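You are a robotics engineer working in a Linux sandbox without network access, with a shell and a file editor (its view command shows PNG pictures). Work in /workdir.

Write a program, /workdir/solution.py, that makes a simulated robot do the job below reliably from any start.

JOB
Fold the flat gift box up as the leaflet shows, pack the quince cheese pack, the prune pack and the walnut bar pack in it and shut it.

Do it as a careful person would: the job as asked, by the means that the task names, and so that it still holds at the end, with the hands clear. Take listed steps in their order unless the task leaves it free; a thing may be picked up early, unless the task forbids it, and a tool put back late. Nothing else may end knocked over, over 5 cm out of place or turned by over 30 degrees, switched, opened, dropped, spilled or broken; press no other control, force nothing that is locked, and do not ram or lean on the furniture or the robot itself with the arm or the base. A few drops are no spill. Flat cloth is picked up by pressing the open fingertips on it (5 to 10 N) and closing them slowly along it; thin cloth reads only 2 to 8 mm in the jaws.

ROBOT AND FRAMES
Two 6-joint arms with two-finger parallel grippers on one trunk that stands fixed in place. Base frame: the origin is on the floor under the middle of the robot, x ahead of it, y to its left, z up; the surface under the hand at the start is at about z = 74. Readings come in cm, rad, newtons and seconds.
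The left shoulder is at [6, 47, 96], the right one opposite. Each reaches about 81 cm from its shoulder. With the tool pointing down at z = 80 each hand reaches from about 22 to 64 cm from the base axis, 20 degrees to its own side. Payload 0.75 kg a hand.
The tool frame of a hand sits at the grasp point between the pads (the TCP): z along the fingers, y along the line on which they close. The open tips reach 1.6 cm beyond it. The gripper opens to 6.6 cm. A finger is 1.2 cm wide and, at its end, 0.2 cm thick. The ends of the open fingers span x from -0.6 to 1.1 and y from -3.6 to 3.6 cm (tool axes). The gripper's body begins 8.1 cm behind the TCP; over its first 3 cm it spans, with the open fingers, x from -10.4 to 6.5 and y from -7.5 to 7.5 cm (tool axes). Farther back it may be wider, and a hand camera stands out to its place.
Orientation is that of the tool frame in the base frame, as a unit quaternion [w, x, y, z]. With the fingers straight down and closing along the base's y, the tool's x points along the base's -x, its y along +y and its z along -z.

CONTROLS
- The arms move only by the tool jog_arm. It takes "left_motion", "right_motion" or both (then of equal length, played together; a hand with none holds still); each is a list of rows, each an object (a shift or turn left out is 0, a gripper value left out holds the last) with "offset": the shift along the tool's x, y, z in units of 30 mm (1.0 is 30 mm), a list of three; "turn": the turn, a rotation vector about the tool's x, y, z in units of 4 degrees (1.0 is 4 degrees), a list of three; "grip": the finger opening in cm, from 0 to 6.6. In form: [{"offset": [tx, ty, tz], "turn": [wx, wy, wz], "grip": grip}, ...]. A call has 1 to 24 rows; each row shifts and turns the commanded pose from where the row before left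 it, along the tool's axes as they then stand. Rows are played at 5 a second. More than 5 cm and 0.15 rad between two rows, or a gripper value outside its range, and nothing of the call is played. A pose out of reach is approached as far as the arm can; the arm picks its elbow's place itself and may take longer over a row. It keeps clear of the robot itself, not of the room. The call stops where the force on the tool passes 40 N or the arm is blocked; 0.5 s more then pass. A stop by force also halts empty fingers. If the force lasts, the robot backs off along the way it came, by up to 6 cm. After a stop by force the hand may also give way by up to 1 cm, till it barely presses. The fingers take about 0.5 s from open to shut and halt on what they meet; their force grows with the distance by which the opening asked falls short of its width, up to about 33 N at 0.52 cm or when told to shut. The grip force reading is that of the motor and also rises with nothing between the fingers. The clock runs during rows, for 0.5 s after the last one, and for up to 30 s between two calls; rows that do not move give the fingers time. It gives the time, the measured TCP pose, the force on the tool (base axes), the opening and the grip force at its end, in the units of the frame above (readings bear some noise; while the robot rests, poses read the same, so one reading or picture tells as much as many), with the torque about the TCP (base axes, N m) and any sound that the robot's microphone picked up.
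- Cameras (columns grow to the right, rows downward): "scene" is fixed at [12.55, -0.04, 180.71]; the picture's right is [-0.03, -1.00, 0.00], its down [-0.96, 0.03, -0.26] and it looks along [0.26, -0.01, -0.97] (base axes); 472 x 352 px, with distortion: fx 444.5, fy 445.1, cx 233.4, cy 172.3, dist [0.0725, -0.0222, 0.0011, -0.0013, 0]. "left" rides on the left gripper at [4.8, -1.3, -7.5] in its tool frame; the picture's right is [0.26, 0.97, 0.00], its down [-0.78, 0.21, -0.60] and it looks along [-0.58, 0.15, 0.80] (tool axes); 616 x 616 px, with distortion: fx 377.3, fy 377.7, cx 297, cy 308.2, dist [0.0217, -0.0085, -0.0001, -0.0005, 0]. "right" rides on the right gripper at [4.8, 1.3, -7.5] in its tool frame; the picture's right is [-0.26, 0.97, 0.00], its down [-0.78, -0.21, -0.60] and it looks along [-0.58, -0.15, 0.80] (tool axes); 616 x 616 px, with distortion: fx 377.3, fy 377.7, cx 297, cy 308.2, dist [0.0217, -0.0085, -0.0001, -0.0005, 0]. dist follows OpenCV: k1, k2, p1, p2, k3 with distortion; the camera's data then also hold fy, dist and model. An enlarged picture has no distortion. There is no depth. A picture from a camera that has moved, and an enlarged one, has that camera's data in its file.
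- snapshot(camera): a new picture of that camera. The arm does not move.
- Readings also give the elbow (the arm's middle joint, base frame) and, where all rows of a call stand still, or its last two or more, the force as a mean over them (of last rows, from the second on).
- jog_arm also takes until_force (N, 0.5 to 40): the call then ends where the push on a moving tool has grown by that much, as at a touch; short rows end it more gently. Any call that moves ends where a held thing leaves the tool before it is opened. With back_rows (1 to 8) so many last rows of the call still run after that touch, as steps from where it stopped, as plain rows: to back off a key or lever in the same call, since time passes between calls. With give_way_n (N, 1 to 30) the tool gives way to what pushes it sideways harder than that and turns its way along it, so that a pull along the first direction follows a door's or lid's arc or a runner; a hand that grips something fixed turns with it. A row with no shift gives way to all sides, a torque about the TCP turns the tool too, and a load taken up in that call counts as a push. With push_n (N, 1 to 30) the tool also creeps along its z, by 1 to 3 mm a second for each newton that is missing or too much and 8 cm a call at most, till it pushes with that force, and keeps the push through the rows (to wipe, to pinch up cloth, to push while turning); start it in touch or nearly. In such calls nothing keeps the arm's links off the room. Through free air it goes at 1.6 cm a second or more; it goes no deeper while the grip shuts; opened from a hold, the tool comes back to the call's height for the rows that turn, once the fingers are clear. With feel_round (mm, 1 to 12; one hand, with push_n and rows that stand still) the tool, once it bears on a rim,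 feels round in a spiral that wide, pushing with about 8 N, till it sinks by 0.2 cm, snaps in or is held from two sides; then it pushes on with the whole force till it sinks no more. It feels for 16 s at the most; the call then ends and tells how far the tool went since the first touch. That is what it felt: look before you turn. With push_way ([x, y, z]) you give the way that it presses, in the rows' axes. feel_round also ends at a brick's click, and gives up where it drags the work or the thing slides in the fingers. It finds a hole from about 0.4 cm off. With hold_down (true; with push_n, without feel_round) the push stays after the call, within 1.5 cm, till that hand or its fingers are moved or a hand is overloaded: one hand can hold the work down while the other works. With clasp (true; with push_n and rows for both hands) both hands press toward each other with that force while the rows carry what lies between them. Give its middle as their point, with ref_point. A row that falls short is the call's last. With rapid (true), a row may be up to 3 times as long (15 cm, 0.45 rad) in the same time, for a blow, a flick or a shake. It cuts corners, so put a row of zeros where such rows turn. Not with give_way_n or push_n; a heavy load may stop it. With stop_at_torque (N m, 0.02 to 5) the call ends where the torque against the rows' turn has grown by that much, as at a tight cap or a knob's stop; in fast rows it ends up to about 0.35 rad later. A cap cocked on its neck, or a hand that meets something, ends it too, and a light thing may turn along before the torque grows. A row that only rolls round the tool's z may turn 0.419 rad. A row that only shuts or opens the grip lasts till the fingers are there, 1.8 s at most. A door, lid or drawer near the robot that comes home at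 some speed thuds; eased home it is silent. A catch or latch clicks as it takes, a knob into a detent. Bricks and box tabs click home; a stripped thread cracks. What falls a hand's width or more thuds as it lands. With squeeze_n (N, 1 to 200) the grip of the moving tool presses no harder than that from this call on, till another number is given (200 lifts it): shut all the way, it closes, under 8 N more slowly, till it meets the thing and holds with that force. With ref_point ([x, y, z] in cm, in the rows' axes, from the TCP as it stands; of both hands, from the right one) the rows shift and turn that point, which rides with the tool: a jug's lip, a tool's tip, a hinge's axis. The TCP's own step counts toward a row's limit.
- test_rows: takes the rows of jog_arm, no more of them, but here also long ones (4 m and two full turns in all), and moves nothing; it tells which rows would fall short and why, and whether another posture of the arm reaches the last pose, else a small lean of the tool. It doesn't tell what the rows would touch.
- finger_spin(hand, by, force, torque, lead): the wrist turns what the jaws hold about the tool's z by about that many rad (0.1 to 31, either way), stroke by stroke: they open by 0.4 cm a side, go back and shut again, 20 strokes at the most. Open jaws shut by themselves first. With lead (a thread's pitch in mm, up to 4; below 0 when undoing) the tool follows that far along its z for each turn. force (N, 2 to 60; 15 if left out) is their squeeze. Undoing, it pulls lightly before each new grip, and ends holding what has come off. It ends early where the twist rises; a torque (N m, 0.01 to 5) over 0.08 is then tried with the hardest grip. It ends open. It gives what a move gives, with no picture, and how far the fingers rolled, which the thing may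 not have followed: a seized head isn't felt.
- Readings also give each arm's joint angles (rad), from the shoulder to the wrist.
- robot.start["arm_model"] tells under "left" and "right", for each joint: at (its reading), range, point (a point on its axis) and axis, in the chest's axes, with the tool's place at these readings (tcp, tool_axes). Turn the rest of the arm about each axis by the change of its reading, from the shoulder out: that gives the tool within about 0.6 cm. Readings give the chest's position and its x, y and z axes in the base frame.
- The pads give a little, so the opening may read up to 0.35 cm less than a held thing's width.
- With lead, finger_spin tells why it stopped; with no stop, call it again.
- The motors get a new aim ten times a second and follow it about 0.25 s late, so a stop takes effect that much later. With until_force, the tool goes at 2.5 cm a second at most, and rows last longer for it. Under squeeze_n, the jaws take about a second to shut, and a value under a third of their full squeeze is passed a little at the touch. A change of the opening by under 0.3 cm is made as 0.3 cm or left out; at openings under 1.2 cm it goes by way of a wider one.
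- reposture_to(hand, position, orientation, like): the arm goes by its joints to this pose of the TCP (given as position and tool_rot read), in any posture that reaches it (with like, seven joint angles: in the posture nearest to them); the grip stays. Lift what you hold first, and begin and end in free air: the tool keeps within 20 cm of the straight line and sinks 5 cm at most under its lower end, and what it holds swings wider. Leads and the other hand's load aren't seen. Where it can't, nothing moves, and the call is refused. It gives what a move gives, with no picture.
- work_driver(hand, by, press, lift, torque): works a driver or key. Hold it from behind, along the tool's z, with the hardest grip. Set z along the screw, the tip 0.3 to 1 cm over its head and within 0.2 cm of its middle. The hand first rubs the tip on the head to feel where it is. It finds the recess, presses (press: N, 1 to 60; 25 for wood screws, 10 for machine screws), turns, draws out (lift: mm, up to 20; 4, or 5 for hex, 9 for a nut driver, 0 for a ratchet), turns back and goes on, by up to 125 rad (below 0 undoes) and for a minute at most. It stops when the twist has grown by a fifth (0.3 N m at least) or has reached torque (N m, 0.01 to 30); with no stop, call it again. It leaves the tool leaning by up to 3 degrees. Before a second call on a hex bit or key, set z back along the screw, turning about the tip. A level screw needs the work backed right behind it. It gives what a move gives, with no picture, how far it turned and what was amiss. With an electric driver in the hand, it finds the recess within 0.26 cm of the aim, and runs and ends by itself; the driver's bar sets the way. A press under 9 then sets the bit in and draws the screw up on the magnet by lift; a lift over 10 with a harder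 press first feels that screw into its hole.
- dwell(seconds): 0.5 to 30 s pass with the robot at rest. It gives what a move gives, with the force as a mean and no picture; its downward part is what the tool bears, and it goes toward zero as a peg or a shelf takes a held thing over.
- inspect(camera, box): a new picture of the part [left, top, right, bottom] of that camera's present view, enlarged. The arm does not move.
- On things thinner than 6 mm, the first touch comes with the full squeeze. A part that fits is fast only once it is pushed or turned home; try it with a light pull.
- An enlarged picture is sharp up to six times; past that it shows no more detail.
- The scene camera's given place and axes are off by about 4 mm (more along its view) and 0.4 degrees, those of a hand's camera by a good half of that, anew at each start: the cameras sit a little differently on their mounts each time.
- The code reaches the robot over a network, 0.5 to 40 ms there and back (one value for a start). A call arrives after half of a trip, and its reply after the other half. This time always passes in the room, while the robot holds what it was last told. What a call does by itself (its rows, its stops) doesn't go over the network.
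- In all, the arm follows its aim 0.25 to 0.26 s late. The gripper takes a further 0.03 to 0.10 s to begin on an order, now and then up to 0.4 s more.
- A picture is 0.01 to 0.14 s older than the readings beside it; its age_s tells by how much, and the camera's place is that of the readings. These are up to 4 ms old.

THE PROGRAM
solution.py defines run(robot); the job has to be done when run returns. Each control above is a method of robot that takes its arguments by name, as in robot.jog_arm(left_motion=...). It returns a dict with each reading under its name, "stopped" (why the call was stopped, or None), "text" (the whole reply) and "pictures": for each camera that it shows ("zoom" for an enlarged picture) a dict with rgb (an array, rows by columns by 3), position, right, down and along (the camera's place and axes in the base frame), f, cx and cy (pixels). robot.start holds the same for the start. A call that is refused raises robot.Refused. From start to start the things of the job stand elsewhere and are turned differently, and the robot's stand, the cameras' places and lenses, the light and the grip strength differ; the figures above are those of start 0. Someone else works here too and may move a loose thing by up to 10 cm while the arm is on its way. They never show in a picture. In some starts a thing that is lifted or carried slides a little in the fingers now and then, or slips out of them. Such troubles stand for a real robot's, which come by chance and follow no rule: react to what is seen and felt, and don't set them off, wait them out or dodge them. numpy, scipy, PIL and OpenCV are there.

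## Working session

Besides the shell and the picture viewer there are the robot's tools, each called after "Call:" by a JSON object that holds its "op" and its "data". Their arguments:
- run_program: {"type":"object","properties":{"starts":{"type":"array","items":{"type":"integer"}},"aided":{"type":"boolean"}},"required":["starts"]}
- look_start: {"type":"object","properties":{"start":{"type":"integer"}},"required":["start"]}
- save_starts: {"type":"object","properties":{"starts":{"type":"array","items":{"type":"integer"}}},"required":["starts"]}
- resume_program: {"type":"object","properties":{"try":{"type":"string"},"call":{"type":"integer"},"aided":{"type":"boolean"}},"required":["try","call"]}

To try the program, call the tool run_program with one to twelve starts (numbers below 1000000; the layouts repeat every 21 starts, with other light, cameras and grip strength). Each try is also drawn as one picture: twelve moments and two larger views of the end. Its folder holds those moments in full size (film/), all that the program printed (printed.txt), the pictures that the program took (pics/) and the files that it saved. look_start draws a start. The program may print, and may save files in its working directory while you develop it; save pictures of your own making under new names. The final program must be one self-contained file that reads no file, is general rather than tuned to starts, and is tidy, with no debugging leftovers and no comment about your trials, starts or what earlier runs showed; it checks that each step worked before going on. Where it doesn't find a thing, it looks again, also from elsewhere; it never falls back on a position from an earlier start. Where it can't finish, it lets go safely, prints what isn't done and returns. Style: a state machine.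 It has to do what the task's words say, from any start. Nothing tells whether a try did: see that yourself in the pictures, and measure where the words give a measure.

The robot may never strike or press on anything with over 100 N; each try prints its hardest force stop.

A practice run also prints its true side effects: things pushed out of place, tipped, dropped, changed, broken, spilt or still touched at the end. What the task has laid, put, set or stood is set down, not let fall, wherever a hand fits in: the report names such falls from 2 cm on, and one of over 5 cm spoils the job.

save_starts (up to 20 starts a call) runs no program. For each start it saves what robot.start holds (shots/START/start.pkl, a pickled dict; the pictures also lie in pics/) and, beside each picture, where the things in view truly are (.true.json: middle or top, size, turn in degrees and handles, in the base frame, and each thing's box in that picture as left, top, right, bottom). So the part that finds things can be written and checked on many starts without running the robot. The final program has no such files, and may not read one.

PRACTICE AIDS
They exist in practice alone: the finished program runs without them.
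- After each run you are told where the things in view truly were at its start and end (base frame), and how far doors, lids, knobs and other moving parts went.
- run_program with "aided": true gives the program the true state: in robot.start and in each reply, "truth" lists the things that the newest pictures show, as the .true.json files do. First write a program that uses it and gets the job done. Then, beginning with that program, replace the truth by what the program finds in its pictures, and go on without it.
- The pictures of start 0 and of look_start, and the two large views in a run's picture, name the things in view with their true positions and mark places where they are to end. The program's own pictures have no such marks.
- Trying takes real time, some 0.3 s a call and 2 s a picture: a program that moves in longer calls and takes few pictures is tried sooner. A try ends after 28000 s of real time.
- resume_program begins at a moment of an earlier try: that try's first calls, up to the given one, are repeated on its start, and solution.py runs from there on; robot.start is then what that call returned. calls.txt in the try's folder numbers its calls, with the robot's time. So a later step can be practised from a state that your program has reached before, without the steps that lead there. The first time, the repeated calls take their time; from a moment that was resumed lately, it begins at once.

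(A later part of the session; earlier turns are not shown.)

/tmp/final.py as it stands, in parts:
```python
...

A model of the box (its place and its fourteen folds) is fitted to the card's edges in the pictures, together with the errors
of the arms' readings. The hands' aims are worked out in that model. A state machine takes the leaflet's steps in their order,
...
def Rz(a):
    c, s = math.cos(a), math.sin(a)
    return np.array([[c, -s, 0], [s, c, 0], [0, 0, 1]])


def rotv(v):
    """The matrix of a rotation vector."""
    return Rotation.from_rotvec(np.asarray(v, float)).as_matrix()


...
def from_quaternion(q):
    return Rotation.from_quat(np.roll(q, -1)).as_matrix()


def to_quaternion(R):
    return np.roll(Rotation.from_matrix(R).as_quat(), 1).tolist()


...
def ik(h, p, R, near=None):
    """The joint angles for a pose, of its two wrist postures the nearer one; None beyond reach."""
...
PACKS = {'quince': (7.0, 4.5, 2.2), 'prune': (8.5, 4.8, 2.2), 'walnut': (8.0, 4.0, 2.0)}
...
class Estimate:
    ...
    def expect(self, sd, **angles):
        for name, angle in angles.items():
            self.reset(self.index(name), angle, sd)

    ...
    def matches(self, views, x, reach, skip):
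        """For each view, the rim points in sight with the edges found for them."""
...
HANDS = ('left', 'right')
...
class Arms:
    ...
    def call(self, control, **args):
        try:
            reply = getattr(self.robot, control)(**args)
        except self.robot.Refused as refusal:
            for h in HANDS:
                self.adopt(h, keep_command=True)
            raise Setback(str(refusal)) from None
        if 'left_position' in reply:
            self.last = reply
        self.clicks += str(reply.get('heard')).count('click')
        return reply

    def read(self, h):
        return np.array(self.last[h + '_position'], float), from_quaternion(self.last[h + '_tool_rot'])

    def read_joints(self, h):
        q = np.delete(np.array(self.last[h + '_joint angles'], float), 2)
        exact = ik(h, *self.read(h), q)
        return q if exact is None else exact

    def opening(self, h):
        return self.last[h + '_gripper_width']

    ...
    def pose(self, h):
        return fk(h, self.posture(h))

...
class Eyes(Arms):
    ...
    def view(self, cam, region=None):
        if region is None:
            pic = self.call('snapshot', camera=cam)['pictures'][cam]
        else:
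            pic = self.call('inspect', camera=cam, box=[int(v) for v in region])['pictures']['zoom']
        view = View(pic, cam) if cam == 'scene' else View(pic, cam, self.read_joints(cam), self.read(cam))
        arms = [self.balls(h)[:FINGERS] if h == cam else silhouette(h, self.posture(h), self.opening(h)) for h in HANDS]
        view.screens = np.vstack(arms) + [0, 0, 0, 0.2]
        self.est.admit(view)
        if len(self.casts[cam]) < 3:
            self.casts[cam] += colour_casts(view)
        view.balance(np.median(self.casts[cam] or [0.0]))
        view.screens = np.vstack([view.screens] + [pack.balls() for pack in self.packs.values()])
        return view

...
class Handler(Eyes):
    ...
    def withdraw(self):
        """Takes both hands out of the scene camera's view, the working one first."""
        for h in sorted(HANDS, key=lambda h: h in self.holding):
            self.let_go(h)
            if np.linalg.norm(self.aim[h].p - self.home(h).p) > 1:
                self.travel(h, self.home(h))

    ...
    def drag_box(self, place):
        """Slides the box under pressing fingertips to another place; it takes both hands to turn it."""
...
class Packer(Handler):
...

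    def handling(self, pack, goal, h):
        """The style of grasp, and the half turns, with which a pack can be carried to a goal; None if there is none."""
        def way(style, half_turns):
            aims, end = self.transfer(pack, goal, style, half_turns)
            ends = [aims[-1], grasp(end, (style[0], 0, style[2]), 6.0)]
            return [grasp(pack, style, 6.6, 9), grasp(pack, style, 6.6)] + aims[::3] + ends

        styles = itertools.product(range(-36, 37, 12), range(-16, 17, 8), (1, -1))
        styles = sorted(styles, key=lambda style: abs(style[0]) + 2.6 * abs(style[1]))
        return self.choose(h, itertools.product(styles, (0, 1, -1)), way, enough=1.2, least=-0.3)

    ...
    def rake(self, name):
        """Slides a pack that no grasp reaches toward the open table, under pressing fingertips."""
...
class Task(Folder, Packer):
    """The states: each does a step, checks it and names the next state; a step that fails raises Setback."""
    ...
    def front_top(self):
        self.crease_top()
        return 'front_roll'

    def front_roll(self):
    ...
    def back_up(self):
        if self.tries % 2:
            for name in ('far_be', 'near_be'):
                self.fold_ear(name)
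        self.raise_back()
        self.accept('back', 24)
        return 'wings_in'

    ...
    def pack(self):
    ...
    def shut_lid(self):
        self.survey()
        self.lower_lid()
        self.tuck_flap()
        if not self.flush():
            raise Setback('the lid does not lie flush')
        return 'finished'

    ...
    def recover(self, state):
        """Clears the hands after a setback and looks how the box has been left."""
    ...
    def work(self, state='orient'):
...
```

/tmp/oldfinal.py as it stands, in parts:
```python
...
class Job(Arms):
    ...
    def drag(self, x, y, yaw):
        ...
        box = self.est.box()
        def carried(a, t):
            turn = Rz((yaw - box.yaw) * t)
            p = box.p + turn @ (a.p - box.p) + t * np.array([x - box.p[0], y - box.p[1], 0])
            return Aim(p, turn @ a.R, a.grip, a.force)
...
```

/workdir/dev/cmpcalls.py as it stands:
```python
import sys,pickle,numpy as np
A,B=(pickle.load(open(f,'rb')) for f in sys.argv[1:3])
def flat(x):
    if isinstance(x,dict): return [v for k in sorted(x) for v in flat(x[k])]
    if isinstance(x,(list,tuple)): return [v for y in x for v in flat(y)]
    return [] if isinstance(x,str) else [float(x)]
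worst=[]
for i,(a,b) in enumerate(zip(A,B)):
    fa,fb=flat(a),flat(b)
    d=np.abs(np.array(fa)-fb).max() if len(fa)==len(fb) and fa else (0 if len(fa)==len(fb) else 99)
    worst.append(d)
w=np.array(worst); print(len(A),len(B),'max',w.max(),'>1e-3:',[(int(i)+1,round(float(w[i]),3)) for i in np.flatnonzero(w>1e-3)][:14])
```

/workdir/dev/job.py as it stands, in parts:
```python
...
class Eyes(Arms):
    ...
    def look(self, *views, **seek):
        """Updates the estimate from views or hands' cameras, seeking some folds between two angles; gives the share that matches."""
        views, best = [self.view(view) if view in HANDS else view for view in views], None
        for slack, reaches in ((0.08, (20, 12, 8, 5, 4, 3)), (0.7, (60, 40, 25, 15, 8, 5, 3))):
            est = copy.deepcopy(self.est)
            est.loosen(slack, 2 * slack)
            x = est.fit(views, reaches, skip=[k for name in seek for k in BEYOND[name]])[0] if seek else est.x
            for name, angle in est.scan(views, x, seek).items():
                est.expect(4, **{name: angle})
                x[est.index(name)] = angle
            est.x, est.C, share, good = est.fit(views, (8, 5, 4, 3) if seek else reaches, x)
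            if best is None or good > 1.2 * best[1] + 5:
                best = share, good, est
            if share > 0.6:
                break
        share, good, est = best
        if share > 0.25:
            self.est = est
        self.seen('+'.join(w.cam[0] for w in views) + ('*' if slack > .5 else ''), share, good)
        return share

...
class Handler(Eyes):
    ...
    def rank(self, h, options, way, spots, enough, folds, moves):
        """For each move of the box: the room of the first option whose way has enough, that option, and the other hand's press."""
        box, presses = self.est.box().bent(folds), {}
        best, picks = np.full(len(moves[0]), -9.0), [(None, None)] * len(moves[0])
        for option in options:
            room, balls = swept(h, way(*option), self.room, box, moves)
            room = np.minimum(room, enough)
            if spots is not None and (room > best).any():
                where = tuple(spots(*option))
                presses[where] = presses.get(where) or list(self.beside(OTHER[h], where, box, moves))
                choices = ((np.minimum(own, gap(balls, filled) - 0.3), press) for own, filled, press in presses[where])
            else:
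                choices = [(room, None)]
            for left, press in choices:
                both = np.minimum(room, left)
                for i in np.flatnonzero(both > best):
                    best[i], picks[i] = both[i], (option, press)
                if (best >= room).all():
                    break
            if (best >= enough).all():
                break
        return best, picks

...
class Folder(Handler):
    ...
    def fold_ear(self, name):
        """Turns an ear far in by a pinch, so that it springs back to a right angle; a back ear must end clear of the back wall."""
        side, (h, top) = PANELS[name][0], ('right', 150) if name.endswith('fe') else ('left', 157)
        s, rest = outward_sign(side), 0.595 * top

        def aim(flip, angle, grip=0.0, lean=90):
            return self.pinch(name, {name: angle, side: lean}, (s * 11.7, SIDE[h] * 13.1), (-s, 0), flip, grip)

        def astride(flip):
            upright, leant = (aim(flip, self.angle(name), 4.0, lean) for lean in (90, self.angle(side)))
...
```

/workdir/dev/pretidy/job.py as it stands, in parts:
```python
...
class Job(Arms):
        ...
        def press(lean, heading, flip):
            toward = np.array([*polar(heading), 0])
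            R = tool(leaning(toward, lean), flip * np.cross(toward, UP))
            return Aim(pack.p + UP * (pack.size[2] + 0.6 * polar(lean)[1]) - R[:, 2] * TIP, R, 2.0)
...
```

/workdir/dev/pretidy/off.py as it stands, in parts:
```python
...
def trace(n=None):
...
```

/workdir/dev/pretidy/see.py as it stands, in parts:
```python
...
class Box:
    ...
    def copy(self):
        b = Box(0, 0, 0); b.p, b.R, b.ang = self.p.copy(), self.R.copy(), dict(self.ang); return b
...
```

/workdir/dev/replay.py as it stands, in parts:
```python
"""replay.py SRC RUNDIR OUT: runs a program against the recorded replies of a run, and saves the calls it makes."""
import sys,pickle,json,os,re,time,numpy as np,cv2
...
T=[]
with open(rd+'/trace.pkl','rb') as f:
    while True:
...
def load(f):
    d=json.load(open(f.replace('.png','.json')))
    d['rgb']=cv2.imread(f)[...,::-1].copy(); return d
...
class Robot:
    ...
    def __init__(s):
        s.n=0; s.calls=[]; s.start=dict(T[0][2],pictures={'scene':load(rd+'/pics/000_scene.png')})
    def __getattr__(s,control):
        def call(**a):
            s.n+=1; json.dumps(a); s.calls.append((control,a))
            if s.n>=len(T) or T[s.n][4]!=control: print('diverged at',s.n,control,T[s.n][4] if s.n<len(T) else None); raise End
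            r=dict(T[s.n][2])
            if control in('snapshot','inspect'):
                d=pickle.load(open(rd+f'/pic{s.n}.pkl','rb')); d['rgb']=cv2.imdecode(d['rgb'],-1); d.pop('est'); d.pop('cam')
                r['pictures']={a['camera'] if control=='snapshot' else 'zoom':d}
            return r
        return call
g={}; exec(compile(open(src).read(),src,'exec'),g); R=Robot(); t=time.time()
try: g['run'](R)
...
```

```bash
cd /tmp; python3 - <<'EOF'
import pickle,numpy as np
A,B=(pickle.load(open(f,'rb')) for f in ('/tmp/o38.pkl','/tmp/n38.pkl'))
def flat(x):
    if isinstance(x,dict): return [v for k in sorted(x) for v in flat(x[k])]
    if isinstance(x,(list,tuple)): return [v for y in x for v in flat(y)]
    return [] if isinstance(x,str) else [float(x)]
s=''
for i,(a,b) in enumerate(zip(A,B)):
    d=np.abs(np.array(flat(a))-flat(b)).max() if flat(a) else 0
    if i<125 or d>0.01: s+=f'{i+1}{a[0][0]}:{d:.0e} '
print(s)
EOF
grep -n "^==\|^\[10[0-9]\]\|^\[11[0-9]\]" /workdir/runs/055_start38/log.txt | head -24 | cut -c1-150
```

```text
1r:0e+00 2r:0e+00 3s:0e+00 4i:0e+00 5j:1e-13 6s:0e+00 7j:8e-13 8s:0e+00 9j:1e-12 10j:1e-13 11s:0e+00 12j:3e-12 13j:5e-14 14s:0e+00 15j:3e-12 16s:0e+00 17j:1e-12 18j:1e-13 19s:0e+00 20j:1e-11 21j:4e-13 22i:0e+00 23s:0e+00 24i:0e+00 25s:0e+00 26i:0e+00 27s:0e+00 28i:0e+00 29j:8e-12 30j:8e-12 31s:0e+00 32j:2e-10 33s:0e+00 34j:5e-13 35j:1e-15 36j:1e-10 37j:6e-12 38j:2e-12 39j:1e-12 40j:7e-12 41s:0e+00 42j:9e-11 43s:0e+00 44j:6e-10 45s:0e+00 46j:6e-10 47j:4e-16 48j:2e-10 49j:4e-12 50j:2e-12 51j:1e-12 52r:0e+00 53r:0e+00 54i:0e+00 55s:0e+00 56i:0e+00 57s:0e+00 58i:0e+00 59s:0e+00 60i:0e+00 61j:3e-10 62s:0e+00 63j:1e-09 64s:0e+00 65j:3e-12 66j:3e-16 67j:4e-10 68j:2e-10 69j:6e-11 70j:6e-11 71j:2e-10 72s:0e+00 73j:4e-10 74j:1e-12 75j:9e-13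 76s:0e+00 77j:5e-12 78j:6e-13 79j:6e-13 80j:2e-12 81s:0e+00 82j:1e-12 83s:0e+00 84j:3e-12 85j:8e-12 86j:4e-13 87j:1e-12 88j:8e-13 89s:0e+00 90j:1e-12 91j:4e-13 92j:1e-13 93d:0e+00 94j:9e-13 95j:6e-13 96j:1e-12 97j:1e-12 98j:7e-13 99i:0e+00 100j:1e-12 101j:7e-13 102s:0e+00 103j:8e-13 104j:5e-13 105j:3e-13 106j:2e-13 107j:2e-12 108s:0e+00 109j:3e-12 110j:3e-13 111j:4e-03 112j:7e-02 113j:8e-02 114j:8e-03 115j:5e-02 116j:6e-03 117i:0e+00 118j:1e-12 119s:0e+00 120j:1e-12 121j:5e-13 122j:4e-13 123j:8e-13 124s:0e+00 125j:6e-13 191j:2e-02 193j:2e-02 215j:1e-02 
1:== orient n=0 t=0 real=0
5:== calibrate n=4 t=3 real=7
13:== clear n=22 t=49 real=71
33:== clear n=54 t=94 real=153
46:== sides n=73 t=118 real=205
61:== sides n=99 t=181 real=317
64:[102] look r 0.81 136 d=[-0.3,-0.6,-0.2]   
65:[104] bear 7 sent 1 idle 3 r:[-0.6,-14.0,0.4] e=[-0.6,-0.0,-0.1] F=[-6,-9,5] g=5.04  
66:[105] bear 7 sent 4 idle 3 r:[-0.6,-14.0,0.3] e=[-0.6,-0.0,-0.1] F=[-2,-2,7] g=5.04  
67:[106] bear 7 sent 7 idle 3 r:[-0.6,-14.0,0.3] e=[-0.6,-0.0,-0.1] F=[-2,-3,13] g=5.04  
68:[108] look l 0.94 49 d=[-0.2,-0.4,-0.4]   
69:[110] bear 7 sent 1 idle 3 l:[-0.1,22.0,0.6] e=[-0.1,0.1,0.1] F=[-2,-2,14] g=4.96  
70:[111] wiped l:[3.2,7.5,0.6] e=[0.3,-1.3,0.2] F=[-4,8,5] g=5.0 r:[8.9,-27.6,0.3] e=[0.2,-0.7,-0.1] F=[4,10,5] g=5.08  box=40.2,5.8,-1
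71:[112] dragged l:[3.0,8.2,0.7] e=[0.1,-0.6,0.2] F=[6,-6,-6] g=5.0 r:[8.9,-27.6,0.3] e=[0.2,-0.7,-0.2] F=[-10,-9,20] g=5.1  
72:[117] look s 0.91 391 d=[-0.3,-0.4,-0.5]  far?=86 box=40.4,6.1,0
74:[119] look r 0.74 112 d=[-0.3,-0.4,-0.6]   
84:== sides n=138 t=259 real=458
101:== sides n=163 t=325 real=568
102:== ears n=163 t=325 real=568
111:== ears n=182 t=376 real=658
121:== ears n=201 t=427 real=751
140:== ears n=238 t=508 real=887
149:== ears n=256 t=558 real=977
150:== front_up n=256 t=558 real=977
```

```bash
cd /workdir/dev; python3 - <<'EOF'
s=open('job.py').read()
def sub(a,b):
    global s
    assert s.count(a)==1,(a,s.count(a)); s=s.replace(a,b)
sub('"""Updates the estimate from views or hands\' cameras, seeking some folds between two angles; gives the share that matches."""','"""Updates the estimate from views or hands, seeking some folds between two angles; gives the share that matches."""')
sub('"""For each move of the box: the room of the first option whose way has enough, that option, and the other hand\'s press."""','"""For each move of the box: the room of the first option that has enough, that option, and the other hand\'s press."""')
sub('"""Turns an ear far in by a pinch, so that it springs back to a right angle; a back ear must end clear of the back wall."""','"""Turns an ear far in, so that it springs back to a right angle; a back ear must end clear of the back wall."""')
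open('job.py','w').write(s)
s=open('replay.py').read()
sub("g={}; exec(","""hit=set()
if os.environ.get('COV'):
    M=sys.monitoring; M.use_tool_id(1,'c')
    def line(code,n):
        if code.co_filename==src: hit.add(n)
        return M.DISABLE
    M.register_callback(1,M.events.LINE,line); M.set_events(1,M.events.LINE)
g={}; exec(""")
s+="pickle.dump(hit,open(out+'.cov','wb'))\n"
open('replay.py','w').write(s)
EOF
./mkfinal /tmp/final.py; cd /tmp; export OMP_NUM_THREADS=1 OPENBLAS_NUM_THREADS=1 COV=1
for k in 23 37 21 38 30 35; do (python3 /workdir/dev/replay.py /tmp/oldfinal.py 055_start$k /tmp/o$k.pkl & python3 /workdir/dev/replay.py /tmp/final.py 055_start$k /tmp/n$k.pkl; wait); python3 /workdir/dev/cmpcalls.py /tmp/o$k.pkl /tmp/n$k.pkl; done
```

```text
2334 lines, longest 130
The box is folded, packed and shut.
055_start23 oldfinal.py 608 of 608 calls 62s
The box is folded, packed and shut.
055_start23 final.py 608 of 608 calls 66s
608 608 max 99.0 >1e-3: [(97, 0.018), (98, 0.049), (99, 0.052), (100, 0.021), (101, 0.048), (102, 99.0), (149, 0.035), (150, 0.215), (151, 0.165), (152, 99.0), (153, 0.195), (154, 99.0), (161, 0.166), (166, 0.053)]
The box is folded, packed and shut.
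055_start37 oldfinal.py 586 of 586 calls 59s
The box is folded, packed and shut.
055_start37 final.py 586 of 586 calls 60s
586 586 max 0.13777598746290043 >1e-3: [(93, 0.003), (94, 0.052), (95, 0.039), (96, 0.002), (97, 0.042), (98, 0.022), (137, 0.003), (138, 0.021), (139, 0.016), (140, 0.001), (141, 0.021), (142, 0.002), (179, 0.002), (180, 0.013)]
The box is folded, packed and shut.
055_start21 final.py 573 of 573 calls 58s
The box is folded, packed and shut.
055_start21 oldfinal.py 573 of 573 calls 64s
573 573 max 0.046639129964019255 >1e-3: [(65, 0.003), (66, 0.047), (67, 0.026), (68, 0.001), (69, 0.045), (70, 0.011), (158, 0.005), (178, 0.003), (200, 0.003), (201, 0.014), (202, 0.027), (203, 0.001), (204, 0.014), (205, 0.001)]
The box is folded, packed and shut.
055_start38 final.py 566 of 566 calls 54s
The box is folded, packed and shut.
055_start38 oldfinal.py 566 of 566 calls 57s
566 566 max 0.07601546097826063 >1e-3: [(111, 0.004), (112, 0.072), (113, 0.076), (114, 0.008), (115, 0.053), (116, 0.006), (191, 0.025), (193, 0.019), (211, 0.002), (212, 0.01), (213, 0.005), (215, 0.01), (216, 0.008), (226, 0.002)]
The box is folded, packed and shut.
055_start30 oldfinal.py 614 of 614 calls 63s
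The box is folded, packed and shut.
055_start30 final.py 614 of 614 calls 63s
614 614 max 0.18450335074321506 >1e-3: [(121, 0.019), (122, 0.087), (123, 0.132), (124, 0.119), (125, 0.098), (126, 0.006), (186, 0.034), (187, 0.035), (188, 0.039), (189, 0.007), (190, 0.022), (191, 0.028), (199, 0.002), (200, 0.002)]
The box is folded, packed and shut.
055_start35 oldfinal.py 559 of 559 calls 55s
The box is folded, packed and shut.
055_start35 final.py 559 of 559 calls 59s
559 559 max 0.11687648939490541 >1e-3: [(54, 0.008), (55, 0.105), (56, 0.108), (57, 0.054), (58, 0.117), (59, 0.002), (144, 0.005), (146, 0.002), (163, 0.029), (165, 0.022), (184, 0.024), (185, 0.098), (186, 0.081), (187, 0.003)]
```

```bash
cd /tmp; python3 - <<'EOF'
s=open('/tmp/oldfinal.py').read()
a="""        def carried(a, t):
            turn = Rz((yaw - box.yaw) * t)"""
assert s.count(a)==1
open('/tmp/oldfinal.py','w').write(s.replace(a,"""        def carried(a, t):
            box = self.est.box()
            turn = Rz((yaw - box.yaw) * t)"""))
EOF
export OMP_NUM_THREADS=1 OPENBLAS_NUM_THREADS=1
for p in "23 37" "30 35"; do for k in $p; do python3 /workdir/dev/replay.py /tmp/oldfinal.py 055_start$k /tmp/o$k.pkl & done; wait; for k in $p; do python3 /workdir/dev/cmpcalls.py /tmp/o$k.pkl /tmp/n$k.pkl; done; done
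python3 - <<'EOF'
import pickle,glob,dis
hit=set().union(*[pickle.load(open(f,'rb')) for f in glob.glob('/tmp/n*.pkl.cov')])
src=open('/tmp/final.py').read(); L=src.splitlines(); lines=set()
def walk(c):
    for _,_,n in c.co_lines():
        if n: lines.add(n)
    for k in c.co_consts:
        if hasattr(k,'co_lines'): walk(k)
walk(compile(src,'f','exec'))
for n in sorted(lines-hit):
    if 'raise Setback' not in L[n-1]: print(n,L[n-1].strip()[:110])
EOF
```

```text
The box is folded, packed and shut.
055_start37 oldfinal.py 586 of 586 calls 57s
The box is folded, packed and shut.
055_start23 oldfinal.py 608 of 608 calls 65s
608 608 max 0.14483859201802912 >1e-3: [(221, 0.01), (223, 0.004), (237, 0.002), (239, 0.031), (271, 0.002), (273, 0.145), (275, 0.103), (290, 0.019), (292, 0.015)]
586 586 max 0.13777598746289996 >1e-3: [(190, 0.002), (192, 0.138), (195, 0.057), (211, 0.001), (244, 0.046), (246, 0.034), (261, 0.001)]
The box is folded, packed and shut.
055_start30 oldfinal.py 614 of 614 calls 61s
The box is folded, packed and shut.
055_start35 oldfinal.py 559 of 559 calls 62s
614 614 max 0.18450335074321417 >1e-3: [(199, 0.002), (200, 0.002), (202, 0.14), (203, 0.001), (205, 0.09), (222, 0.002), (224, 0.107), (225, 0.039), (227, 0.029), (257, 0.003), (259, 0.185), (261, 0.134), (278, 0.004), (282, 0.002)]
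559 559 max 0.06990371150374952 >1e-3: [(144, 0.005), (146, 0.002), (163, 0.029), (165, 0.022), (199, 0.07), (202, 0.052), (219, 0.008), (221, 0.001)]
672 return None, 0.0
790 return np.inf
878 return q
896 except self.robot.Refused as refusal:
897 for h in HANDS:
898 self.adopt(h, keep_command=True)
1250 break
1295 return carry(self.holding[h])
1381 place = np.r_[place[:2], self.est.box().yaw]
1382 singles = ({h: self.dragging_press(h, [(0, 0), (-3, 3 * SIDE[h])], place)} for h in HANDS)
1383 presses = next((single for single in singles if None not in single.values()), None)
1543 self.clamp(lambda grasp: [grasp])
1634 Rp, tp = panel_frames({'front': front})['front']
1635 point = Rp @ [0, -13.0, -0.2 - clear] + tp
1636 return self.place(point, -UP + Y * tand(tilt), flip * Y, 6.2, (0, -flip * 3.1, TIP), push * Rp[:, 2])
1648 return [self.on_front(flip, front, 55, clear=1.5), self.on_front(flip, front, 55, 3),
1649 self.on_front(flip, (front + 90) / 2, 42, 3), self.on_front(flip, 90, 28, 3)]
1662 self.hold(OTHER[h], press, 12)
1666 self.confirm(h)
1674 self.travel(h, self.over_wall(flip, 4.4, 8, 1.0))
1675 self.confirm(h)
1676 self.go({h: [self.over_wall(flip, 4.4, 1.5, 1.0)]}, step=1)
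1696 if self.opening(h) > 1.0:
1697 self.play({h: [aim(height) for height in (0.9, 0.9, 0.9, 1.3, 1.3)]}, squeeze_n=200)
1698 self.play({h: [aim(height, 1.5) for height in (0.9, 0.9, 1.6, 2.3)]})
1880 start = 73, 94
1990 self.locate(name)
1992 return False
1999 self.go({h: [open_grasp(pack, style, 9)]})
2000 self.locate(name)
2001 return False
2023 pack, box = self.packs[name], self.est.box()
2024 others = [other for other in self.packs.values() if other is not pack]
2026 def free(shift):
2027 there = Pack(name, *(pack.p + shift)[:2], pack.yaw, TABLE, pack.size)
2028 return (self.room.on_table(there.p[None] - 2 * X)
2029 and box_gap(there.balls(), box) > min(0.3, box_gap(pack.balls(), box) - 0.2)
2030 and not any(other.covers(there.corners(), 0.3).any() for other in others))
2032 def way(shift, lean, heading, flip):
2033 toward = np.array([*polar(heading), 0])
2034 R = tool(leaning(toward, lean), flip * np.cross(toward, UP))
2035 press = Aim(pack.p + UP * (pack.size[2] + 0.6 * polar(lean)[1]) - R[:, 2] * TIP, R, 2.0)
2036 return [press.moved(UP * 6), press, press.moved(shift)]
2038 shifts = [d * np.array([*polar(a), 0]) for a in range(0, 360, 30) for d in (5, 9)]
2039 shifts = sorted((s for s in shifts if free(s) and free(s / 2)), key=lambda s: np.linalg.norm(pack.p + s - OPEN
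2040 for shift, h in itertools.product(shifts[:6], ('right', 'left')):
2041 option = self.choose(h, itertools.product([shift], (15, 30, 45), range(0, 360, 30), (1, -1)), way, least=0.3)
2042 if option is not None:
2043 above, press, _ = way(*option)
2044 self.travel(h, above)
2045 self.bear(h, press, 5)
2046 self.wipe({h: [self.aim[h].moved(shift * t, force=self.aim[h].force) for t in np.linspace(0, 1, 13)]}, 5)
2047 return
2055 self.rake(name)
2056 self.locate(name)
2196 self.survey(front=(21, 90))
2202 self.clicks = 0
2203 self.est.expect(4, top=52, inner=60)
2211 for name in ('far_be', 'near_be'):
2212 self.fold_ear(name)
2269 return {PANELS[name][0]: (66, 102), name: (-42, 102)}
2271 return {name: (0, 90) for name in WINGS}
2303 except Setback:
2304 self.holding.pop(h, None)
2327 self.let_everything_go()
2328 print(f'Not done: the step "{state}" and all after it, since {setback}.')
2329 return
```

```bash
cd /workdir/dev; cat > fuzz.py <<'EOF'
"""Replays a run up to a state, then drives the rarely used branches against a kinematic stand-in."""
import sys,pickle,json,copy,traceback,numpy as np,cv2,math
src,rd=sys.argv[1:3]; rd='/workdir/runs/'+rd
T=[]
with open(rd+'/trace.pkl','rb') as f:
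    while True:
        try: T.append(pickle.load(f))
        except EOFError: break
hit=set(); M=sys.monitoring; M.use_tool_id(1,'c')
def line(code,n):
    if code.co_filename==src: hit.add(n)
    return M.DISABLE
M.register_callback(1,M.events.LINE,line); M.set_events(1,M.events.LINE)
g={}; exec(compile(open(src).read(),src,'exec'),g); globals().update({k:v for k,v in g.items() if not k.startswith('__')})
def load(f):
    d=json.load(open(f.replace('.png','.json'))); d['rgb']=cv2.imread(f)[...,::-1].copy(); return d
class Refused(Exception): pass
class Replay:
    Refused=Refused
    def __init__(s): s.n=0; s.pics={}; s.start=dict(T[0][2],pictures={'scene':load(rd+'/pics/000_scene.png')})
    def __getattr__(s,control):
        def call(**a):
            s.n+=1; r=dict(T[s.n][2]); assert T[s.n][4]==control
            if control in('snapshot','inspect'):
                d=pickle.load(open(rd+f'/pic{s.n}.pkl','rb')); d['rgb']=cv2.imdecode(d['rgb'],-1); d.pop('est')
                k=a['camera'] if control=='snapshot' else 'zoom'; r['pictures']={k:d}; s.pics[k]=d
            return r
        return call
class Stub:
    Refused=Refused
    def __init__(s,t,pics,width,stop=0,refuse=0,seed=0):
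        s.r=dict(t.last); s.pose={h:t.sent[h] for h in HANDS}; s.pics=pics; s.width=width; s.n=0; s.stop=stop; s.refuse=refuse; s.rng=np.random.default_rng(seed)
    def reply(s,**k):
        s.n+=1
        for h,(p,R) in s.pose.items():
            q=ik(h,p,R,np.delete(s.r[h+'_joint angles'],2))
            if q is not None: s.r.update({h+'_position':p.tolist(),h+'_tool_rot':to_quaternion(R),h+'_joint angles':np.insert(q,2,0).tolist()})
        return dict(s.r,stopped=k.get('stopped'),text='',heard=None,pictures=s.pics)
    def jog_arm(s,**a):
        json.dumps(a)
        if s.rng.random()<s.refuse: raise Refused('refused')
        for h in HANDS:
            for row in a.get(h+'_motion',[]):
                p,R=s.pose[h]; assert np.linalg.norm(row['offset'])*3<5 and np.linalg.norm(row['turn'])*4<8.59,row
                s.pose[h]=p+R@row['offset']*3,R@rotv(np.radians(row['turn'])*4)
                if 'grip' in row: assert 0<=row['grip']<=6.6,row; s.r[h+'_gripper_width']=row['grip'] or s.width[h]
        return s.reply(stopped=s.rng.choice(['force at row 1','the thing left the tool at row 1']).item() if s.rng.random()<s.stop else None)
    def reposture_to(s,hand,position,orientation): s.pose[hand]=np.array(position),from_quaternion(orientation); return s.reply()
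    def dwell(s,**a): return s.reply()
    snapshot=inspect=dwell
R=Replay(); t=Task(R); saved={}; state='orient'
def keep(t):
    robot,t.robot=t.robot,None; c=copy.deepcopy(t); t.robot=robot; return c
while state!='finished':
    saved.setdefault(state,(keep(t),dict(R.pics)))
    try: state=getattr(t,state)(); t.tries=0
    except Setback: t.tries+=1; t.recover(state)
def trial(tag,state,f,width=None,blind=True,**kw):
    t=keep(saved[state][0]); t.robot=Stub(t,saved[state][1],width or {'left':.3,'right':.3},**kw)
    if blind: t.look=lambda *a,**k: 0.9
    try: out=f(t)
    except Setback as e: out='Setback: %s'%e
    except Exception: out=traceback.format_exc()[-900:]
    print(tag,state,t.robot.n,out,flush=True)
W={'left':.3,'right':1.1}
def angles(**a): return lambda t: (t.est.expect(2,**a),setattr(t,'tries',1),t.front_roll())[-1]
trial('roll','front_roll',angles(front=52,top=52,inner=60),W)
trial('roll','front_roll',angles(front=80,top=60,inner=70),W)
trial('roll','front_roll',lambda t:(t.withdraw(),angles(front=52,top=52,inner=60)(t))[-1],W)
trial('ears again','back_up',lambda t:(setattr(t,'tries',1),t.back_up())[-1],{'left':.3,'right':.9})
trial('drag1','front_up',lambda t:(t.est.expect(2,back=20),t.drag_box(np.array([36.,4,.1])))[-1])
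for name in PACKS: trial('rake '+name,'sides',lambda t:t.rake(name))
trial('noreach','pack',lambda t:(setattr(t,'handling',lambda *a:None),t.pack())[-1])
for i,state in enumerate(saved):
    trial('work',state,lambda t:t.work(state),stop=.05,refuse=.02,seed=i)
for state in ('sides','pack'): trial('work seeing',state,lambda t:t.work(state),blind=False,stop=.02,seed=1)
pickle.dump(hit,open('/tmp/nfuzz.pkl.cov','wb'))
EOF
cd /tmp; OMP_NUM_THREADS=1 timeout 570 python3 /workdir/dev/fuzz.py /tmp/final.py 055_start35 2>&1 | cut -c1-200
```

```text
roll front_roll 29 Setback: the tabs have not clicked
roll front_roll 25 Setback: the tabs have not clicked
roll front_roll 39 Setback: the tabs have not clicked
ears again back_up 53 wings_in
drag1 front_up 11 None
rake quince sides 8 None
rake prune sides 8 None
rake walnut sides 9 None
noreach pack 95 Setback: the quince pack is out of reach
work orient 0 Traceback (most recent call last):
  File "/workdir/dev/fuzz.py", line 61, in trial
    try: out=f(t)
             ~^^^
  File "/workdir/dev/fuzz.py", line 75, in <lambda>
    trial('work',state,lambda t:t.work(state),stop=.05,refuse=.02,seed=i)
                                ~~~~~~^^^^^^^
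  File "/tmp/final.py", line 2323, in work
    state, troubled, self.tries = getattr(self, state)(), False, 0
                                  ~~~~~~~~~~~~~~~~~~~~^^
  File "/tmp/final.py", line 2110, in orient
    view = View(self.robot.start['pictures']['scene'], 'scene')
                ^^^^^^^^^^^^^^^^
AttributeError: 'Stub' object has no attribute 'start'

work calibrate 20 aceback (most recent call last):
  File "/workdir/dev/fuzz.py", line 61, in trial
    try: out=f(t)
             ~^^^
  File "/workdir/dev/fuzz.py", line 75, in <lambda>
    trial('work',state,lambda t:t.work(state),stop=.05,refuse=.02,seed=i)
                                ~~~~~~^^^^^^^
  File "/tmp/final.py", line 2323, in work
    state, troubled, self.tries = getattr(self, state)(), False, 0
                                  ~~~~~~~~~~~~~~~~~~~~^^
  File "/tmp/final.py", line 2145, in clear
    self.locate(name)
    ~~~~~~~~~~~^^^^^^
  File "/tmp/final.py", line 1957, in locate
    if self.visit(h, aims) and self.sight(name, self.view(h))[1]:
                                                ~~~~~~~~~^^^
  File "/tmp/final.py", line 1071, in view
    pic = self.call('snapshot', camera=cam)['pictures'][cam]
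          ~~~~~~~~~~~~~~~~~~~~~~~~~~~~~~~~~~~~~~~~~~~~~^^^^^
KeyError: 'right'

Not done: the step "clear" and all after it, since refused.
work clear 118 None
Not done: the step "sides" and all after it, since force at row 1.
work sides 106 None
Not done: the step "front_up" and all after it, since the fingertip has slipped off the edge.
work ears 212 None
Not done: the step "front_up" and all after it, since the fingertip has slipped off the edge.
work front_up 97 None
Not done: the step "front_roll" and all after it, since the inner wall has not rolled in.
work front_top 156 None
Not done: the step "front_roll" and all after it, since the inner wall has not rolled in.
work front_roll 96 None
Not done: the step "back_up" and all after it, since the double wall is not between the fingers.
work back_up 72 None
Not done: the step "wings_in" and all after it, since refused.
work wings_in 68 None
Not done: the step "flap_in" and all after it, since refused.
work flap_in 68 None
Not done: the step "wings_upright" and all after it, since the double wall is not between the fingers.
work wings_upright 67 None
Not done: the step "lid_up" and all after it, since the double wall is not between the fingers.
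work lid_up 69 None
Not done: the step "pack" and all after it, since the quince pack is not between the fingers.
work pack 101 None
The box is folded, packed and shut.
work shut_lid 70 None
Not done: the step "sides" and all after it, since force at row 1.
work seeing sides 529 None
Not done: the step "pack" and all after it, since the quince pack is not between the fingers.
work seeing pack 127 None
```

```bash
cd /workdir/dev; ./mkfinal; cp ../solution.py old/final1.py; grep -n "truth\|log(\|self.show\|pickle\|open(" ../solution.py
```

```text
2334 lines, longest 130
300:        self.warm, self.light = np.log(rgb[..., 0] / rgb[..., 2]), np.log(rgb[..., 0] + rgb[..., 1])
596:    logs, half = np.log(cv2.GaussianBlur(view.rgb, (0, 0), 0.6)), LEAFLET[0] / 2
622:    r, g, b = np.moveaxis(np.log(cv2.GaussianBlur(rgb, (0, 0), 0.6)), -1, 0)
```

Call:
{"op": "run_program", "data": {"starts": [41,42,43,44,45,46,47,48,49,50,51,52]}}

```text
start 41: the program ran to its end; ended at 1223 s after 589 calls; force stops 1, the hardest at 40 N; side effects: none; picture: runs/058_start41/film.png
truly, at the start (base frame, cm): flat gift box middle [40.3, 4.9, 74.1], turned -25.0 degrees; quince cheese pack middle [48.0, -30.5, 75.1], turned 119.0 degrees; flat gift box inside top [40.4, 5.1, 74.3], turned -25.0 degrees; prune pack middle [27.6, -31.6, 75.1], turned -82.0 degrees; walnut bar pack middle [38.8, -40.8, 75.0], turned 23.0 degrees; flat gift box left side middle [30.1, 9.6, 74.1], turned to 0.0 degrees (shut 90.0, open 0.0); flat gift box front wall middle [35.4, -5.7, 74.1], turned to -0.0 degrees (shut 90.0, open 0.0); flat gift box left front ear middle [25.2, -1.1, 74.1], turned to -0.0 degrees (shut 90.0, open 0.0); flat gift box wall top middle [34.2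, -8.3, 74.1], turned to -0.0 degrees (shut 90.0, open 0.0); flat gift box inner wall middle [33.0, -10.9, 74.1], turned to 0.0 degrees (shut 90.0, open 0.0); flat gift box right side middle [50.5, 0.3, 74.1], turned to 0.0 degrees (shut 90.0, open 0.0); flat gift box back wall middle [45.2, 15.6, 74.1], turned to -0.0 degrees (shut 90.0, open 0.0); flat gift box left back ear middle [35.0, 20.2, 74.1], turned to 0.0 degrees (shut 90.0, open 0.0); flat gift box right front ear middle [45.6, -10.4, 74.1], turned to -0.0 degrees (shut 90.0, open 0.0); flat gift box right back ear middle [55.4, 10.9, 74.1], turned to 0.0 degrees (shut 90.0, open 0.0); flat gift box lid middle [49.9, 25.8, 74.1], turned to 0.0 degrees (shut 90.0, open 0.0)
truly, at the end (base frame, cm): flat gift box middle [36.4, -5.6, 74.1], turned 6.0 degrees; flat gift box inside top [36.4, -5.4, 74.3], turned 6.0 degrees; flat gift box wall top middle [37.3, -14.4, 79.3], turned to 87.7 degrees (shut 90.0, open 0.0); flat gift box front wall middle [37.3, -14.7, 76.7], turned to 89.4 degrees (shut 90.0, open 0.0); flat gift box inner wall middle [37.2, -14.0, 76.8], turned to 91.5 degrees (shut 90.0, open 0.0); flat gift box lid flap middle [37.2, -13.6, 76.8], turned to 86.7 degrees (shut 90.0, open 0.0); flat gift box left side middle [27.8, -6.4, 76.7], turned to 89.4 degrees (shut 90.0, open 0.0); flat gift box left lid wing middle [28.2, -6.0, 77.1], turned to 90.2 degrees (shut 90.0, open 0.0); flat gift box lid middle [36.4, -4.9, 79.1], turned to 93.1 degrees (shut 90.0, open 0.0)
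truly, parts that move: flat gift box left side turns from 90 (shut) to 0 (open) degrees: 0 at the start, 0 to 146.8 on the way, 89.4 at the end; flat gift box front wall turns from 90 (shut) to 0 (open) degrees: -0 at the start, -2.5 to 90.5 on the way, 89.4 at the end; flat gift box left front ear turns from 90 (shut) to 0 (open) degrees: -0 at the start, -27.9 to 150.5 on the way, 89.6 at the end; flat gift box wall top turns from 90 (shut) to 0 (open) degrees: -0 at the start, -0.3 to 97.3 on the way, 87.7 at the end; flat gift box inner wall turns from 90 (shut) to 0 (open) degrees: 0 at the start, -10.4 to 108 on the way, 91.5 at the end; flat gift box right side turns from 90 (shut) to 0 (open) degrees: 0 at the start, 0 to 146.3 on the way, 89.4 at the end; flat gift box back wall turns from 90 (shut) to 0 (open) degrees: -0 at the start, -2.3 to 90.6 on the way, 88 at the end; flat gift box left back ear turns from 90 (shut) to 0 (open) degrees: 0 at the start, -27.9 to 157.4 on the way, 90.1 at the end
The box is folded, packed and shut.

start 42: the program ran to its end; ended at 1122 s after 521 calls; force stops 0; side effects: none; picture: runs/058_start42/film.png
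truly, at the start (base frame, cm): flat gift box middle [38.2, 10.6, 74.1], turned 9.0 degrees; quince cheese pack middle [41.9, -20.7, 75.1], turned -172.0 degrees; flat gift box inside top [38.2, 10.8, 74.3], turned 9.0 degrees; prune pack middle [57.0, -29.3, 75.1], turned -85.0 degrees; walnut bar pack middle [33.6, -25.4, 75.0], turned -78.0 degrees; flat gift box left side middle [27.2, 8.9, 74.1], turned to 0.0 degrees (shut 90.0, open 0.0); flat gift box left front ear middle [29.0, -2.7, 74.1], turned to -0.0 degrees (shut 90.0, open 0.0); flat gift box front wall middle [40.1, -1.0, 74.1], turned to -0.0 degrees (shut 90.0, open 0.0); flat gift box wall top middle [40.5, -3.8, 74.1], turned to -0.0 degrees (shut 90.0, open 0.0); flat gift box inner wall middle [41.0, -6.6, 74.1], turned to 0.0 degrees (shut 90.0, open 0.0); flat gift box left back ear middle [25.4, 20.4, 74.1], turned to 0.0 degrees (shut 90.0, open 0.0); flat gift box back wall middle [36.4, 22.2, 74.1], turned to -0.0 degrees (shut 90.0, open 0.0); flat gift box right side middle [49.3, 12.4, 74.1], turned to 0.0 degrees (shut 90.0, open 0.0); flat gift box right front ear middle [51.1, 0.8, 74.1], turned to -0.0 degrees (shut 90.0, open 0.0); flat gift box right back ear middle [47.5, 23.9, 74.1], turned to 0.0 degrees (shut 90.0, open 0.0); flat gift box left lid wing middle [24.5, 32.0, 74.1], turned to 0.0 degrees (shut 90.0, open 0.0)
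truly, at the end (base frame, cm): flat gift box middle [37.3, -4.7, 74.1], turned -4.0 degrees; flat gift box wall top middle [36.7, -13.6, 79.3], turned to 89.6 degrees (shut 90.0, open 0.0); flat gift box front wall middle [36.7, -13.9, 76.7], turned to 89.4 degrees (shut 90.0, open 0.0); flat gift box lid flap middle [36.8, -12.7, 77.4], turned to 88.0 degrees (shut 90.0, open 0.0); flat gift box inner wall middle [36.7, -13.2, 76.7], turned to 89.6 degrees (shut 90.0, open 0.0); flat gift box back wall middle [38.0, 4.5, 76.7], turned to 87.6 degrees (shut 90.0, open 0.0)
truly, parts that move: flat gift box left side turns from 90 (shut) to 0 (open) degrees: 0 at the start, 0 to 146 on the way, 89.2 at the end; flat gift box left front ear turns from 90 (shut) to 0 (open) degrees: -0 at the start, -27.1 to 151.9 on the way, 89.6 at the end; flat gift box front wall turns from 90 (shut) to 0 (open) degrees: -0 at the start, -2.3 to 90.5 on the way, 89.4 at the end; flat gift box wall top turns from 90 (shut) to 0 (open) degrees: -0 at the start, -2.3 to 97.5 on the way, 89.6 at the end; flat gift box inner wall turns from 90 (shut) to 0 (open) degrees: 0 at the start, -3.4 to 104.7 on the way, 89.6 at the end; flat gift box left back ear turns from 90 (shut) to 0 (open) degrees: 0 at the start, -27 to 157.3 on the way, 89.4 at the end; flat gift box back wall turns from 90 (shut) to 0 (open) degrees: -0 at the start, -2.4 to 90.6 on the way, 87.6 at the end; flat gift box right side turns from 90 (shut) to 0 (open) degrees: 0 at the start, 0 to 146.8 on the way, 89.2 at the end
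The box is folded, packed and shut.

start 43: the program ran to its end; ended at 1239 s after 575 calls; force stops 0; side effects: none; picture: runs/058_start43/film.png
truly, at the start (base frame, cm): flat gift box middle [32.6, 11.4, 74.1], turned -22.0 degrees; quince cheese pack middle [25.2, -10.7, 75.1], turned -13.0 degrees; flat gift box inside top [32.7, 11.5, 74.3], turned -22.0 degrees; prune pack middle [47.1, -12.9, 75.1], turned -25.0 degrees; walnut bar pack middle [43.3, -27.1, 75.0], turned 34.0 degrees; flat gift box right side middle [43.0, 7.1, 74.1], turned to 0.0 degrees (shut 90.0, open 0.0); flat gift box back wall middle [37.1, 22.2, 74.1], turned to -0.0 degrees (shut 90.0, open 0.0); flat gift box left side middle [22.3, 15.6, 74.1], turned to 0.0 degrees (shut 90.0, open 0.0); flat gift box front wall middle [28.2, 0.5, 74.1], turned to -0.0 degrees (shut 90.0, open 0.0); flat gift box wall top middle [27.1, -2.2, 74.1], turned to -0.0 degrees (shut 90.0, open 0.0); flat gift box right back ear middle [47.4, 17.9, 74.1], turned to 0.0 degrees (shut 90.0, open 0.0); flat gift box right front ear middle [38.5, -3.8, 74.1], turned to -0.0 degrees (shut 90.0, open 0.0); flat gift box left back ear middle [26.7, 26.4, 74.1], turned to 0.0 degrees (shut 90.0, open 0.0); flat gift box left front ear middle [17.8, 4.8, 74.1], turned to -0.0 degrees (shut 90.0, open 0.0); flat gift box inner wall middle [26.0, -4.8, 74.1], turned to 0.0 degrees (shut 90.0, open 0.0); flat gift box lid middle [41.4, 32.6, 74.1], turned to 0.0 degrees (shut 90.0, open 0.0)
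truly, at the end (base frame, cm): flat gift box middle [36.4, -6.4, 74.1], turned -5.0 degrees; flat gift box inside top [36.4, -6.2, 74.3], turned -5.0 degrees; flat gift box wall top middle [35.6, -15.2, 79.3], turned to 88.8 degrees (shut 90.0, open 0.0); flat gift box front wall middle [35.6, -15.5, 76.7], turned to 89.4 degrees (shut 90.0, open 0.0); flat gift box inner wall middle [35.7, -14.8, 76.8], turned to 90.4 degrees (shut 90.0, open 0.0); flat gift box lid flap middle [35.7, -14.4, 76.5], turned to 85.3 degrees (shut 90.0, open 0.0)
truly, parts that move: flat gift box right side turns from 90 (shut) to 0 (open) degrees: 0 at the start, 0 to 147.2 on the way, 89.7 at the end; flat gift box back wall turns from 90 (shut) to 0 (open) degrees: -0 at the start, -2.6 to 90.5 on the way, 87.7 at the end; flat gift box left side turns from 90 (shut) to 0 (open) degrees: 0 at the start, 0 to 147.1 on the way, 89.7 at the end; flat gift box front wall turns from 90 (shut) to 0 (open) degrees: -0 at the start, -1.7 to 90.5 on the way, 89.4 at the end; flat gift box wall top turns from 90 (shut) to 0 (open) degrees: -0 at the start, -2.6 to 96.3 on the way, 88.8 at the end; flat gift box right back ear turns from 90 (shut) to 0 (open) degrees: 0 at the start, -29.2 to 157.5 on the way, 89.5 at the end; flat gift box right front ear turns from 90 (shut) to 0 (open) degrees: -0 at the start, -29.2 to 150.6 on the way, 89.6 at the end; flat gift box left back ear turns from 90 (shut) to 0 (open) degrees: 0 at the start, -26.1 to 154.7 on the way, 89.5 at the end
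The box is folded, packed and shut.

start 44: the program ran to its end; ended at 1163 s after 572 calls; force stops 1, the hardest at 40 N; side effects: none; picture: runs/058_start44/film.png
truly, at the start (base frame, cm): flat gift box middle [32.3, 3.9, 74.1], turned 11.0 degrees; quince cheese pack middle [26.3, -44.6, 75.1], turned 72.0 degrees; flat gift box inside top [32.3, 4.0, 74.3], turned 11.0 degrees; prune pack middle [30.3, -29.4, 75.1], turned -116.0 degrees; walnut bar pack middle [43.8, -42.8, 75.0], turned -3.0 degrees; flat gift box front wall middle [34.5, -7.7, 74.1], turned to -0.0 degrees (shut 90.0, open 0.0); flat gift box left side middle [21.3, 1.8, 74.1], turned to 0.0 degrees (shut 90.0, open 0.0); flat gift box left front ear middle [23.5, -9.7, 74.1], turned to -0.0 degrees (shut 90.0, open 0.0); flat gift box wall top middle [35.0, -10.5, 74.1], turned to -0.0 degrees (shut 90.0, open 0.0); flat gift box inner wall middle [35.5, -13.3, 74.1], turned to 0.0 degrees (shut 90.0, open 0.0); flat gift box right side middle [43.4, 5.9, 74.1], turned to 0.0 degrees (shut 90.0, open 0.0); flat gift box back wall middle [30.2, 15.4, 74.1], turned to -0.0 degrees (shut 90.0, open 0.0); flat gift box right front ear middle [45.5, -5.6, 74.1], turned to -0.0 degrees (shut 90.0, open 0.0); flat gift box left back ear middle [19.2, 13.3, 74.1], turned to 0.0 degrees (shut 90.0, open 0.0); flat gift box right back ear middle [41.2, 17.4, 74.1], turned to 0.0 degrees (shut 90.0, open 0.0); flat gift box lid middle [28.2, 26.4, 74.1], turned to 0.0 degrees (shut 90.0, open 0.0)
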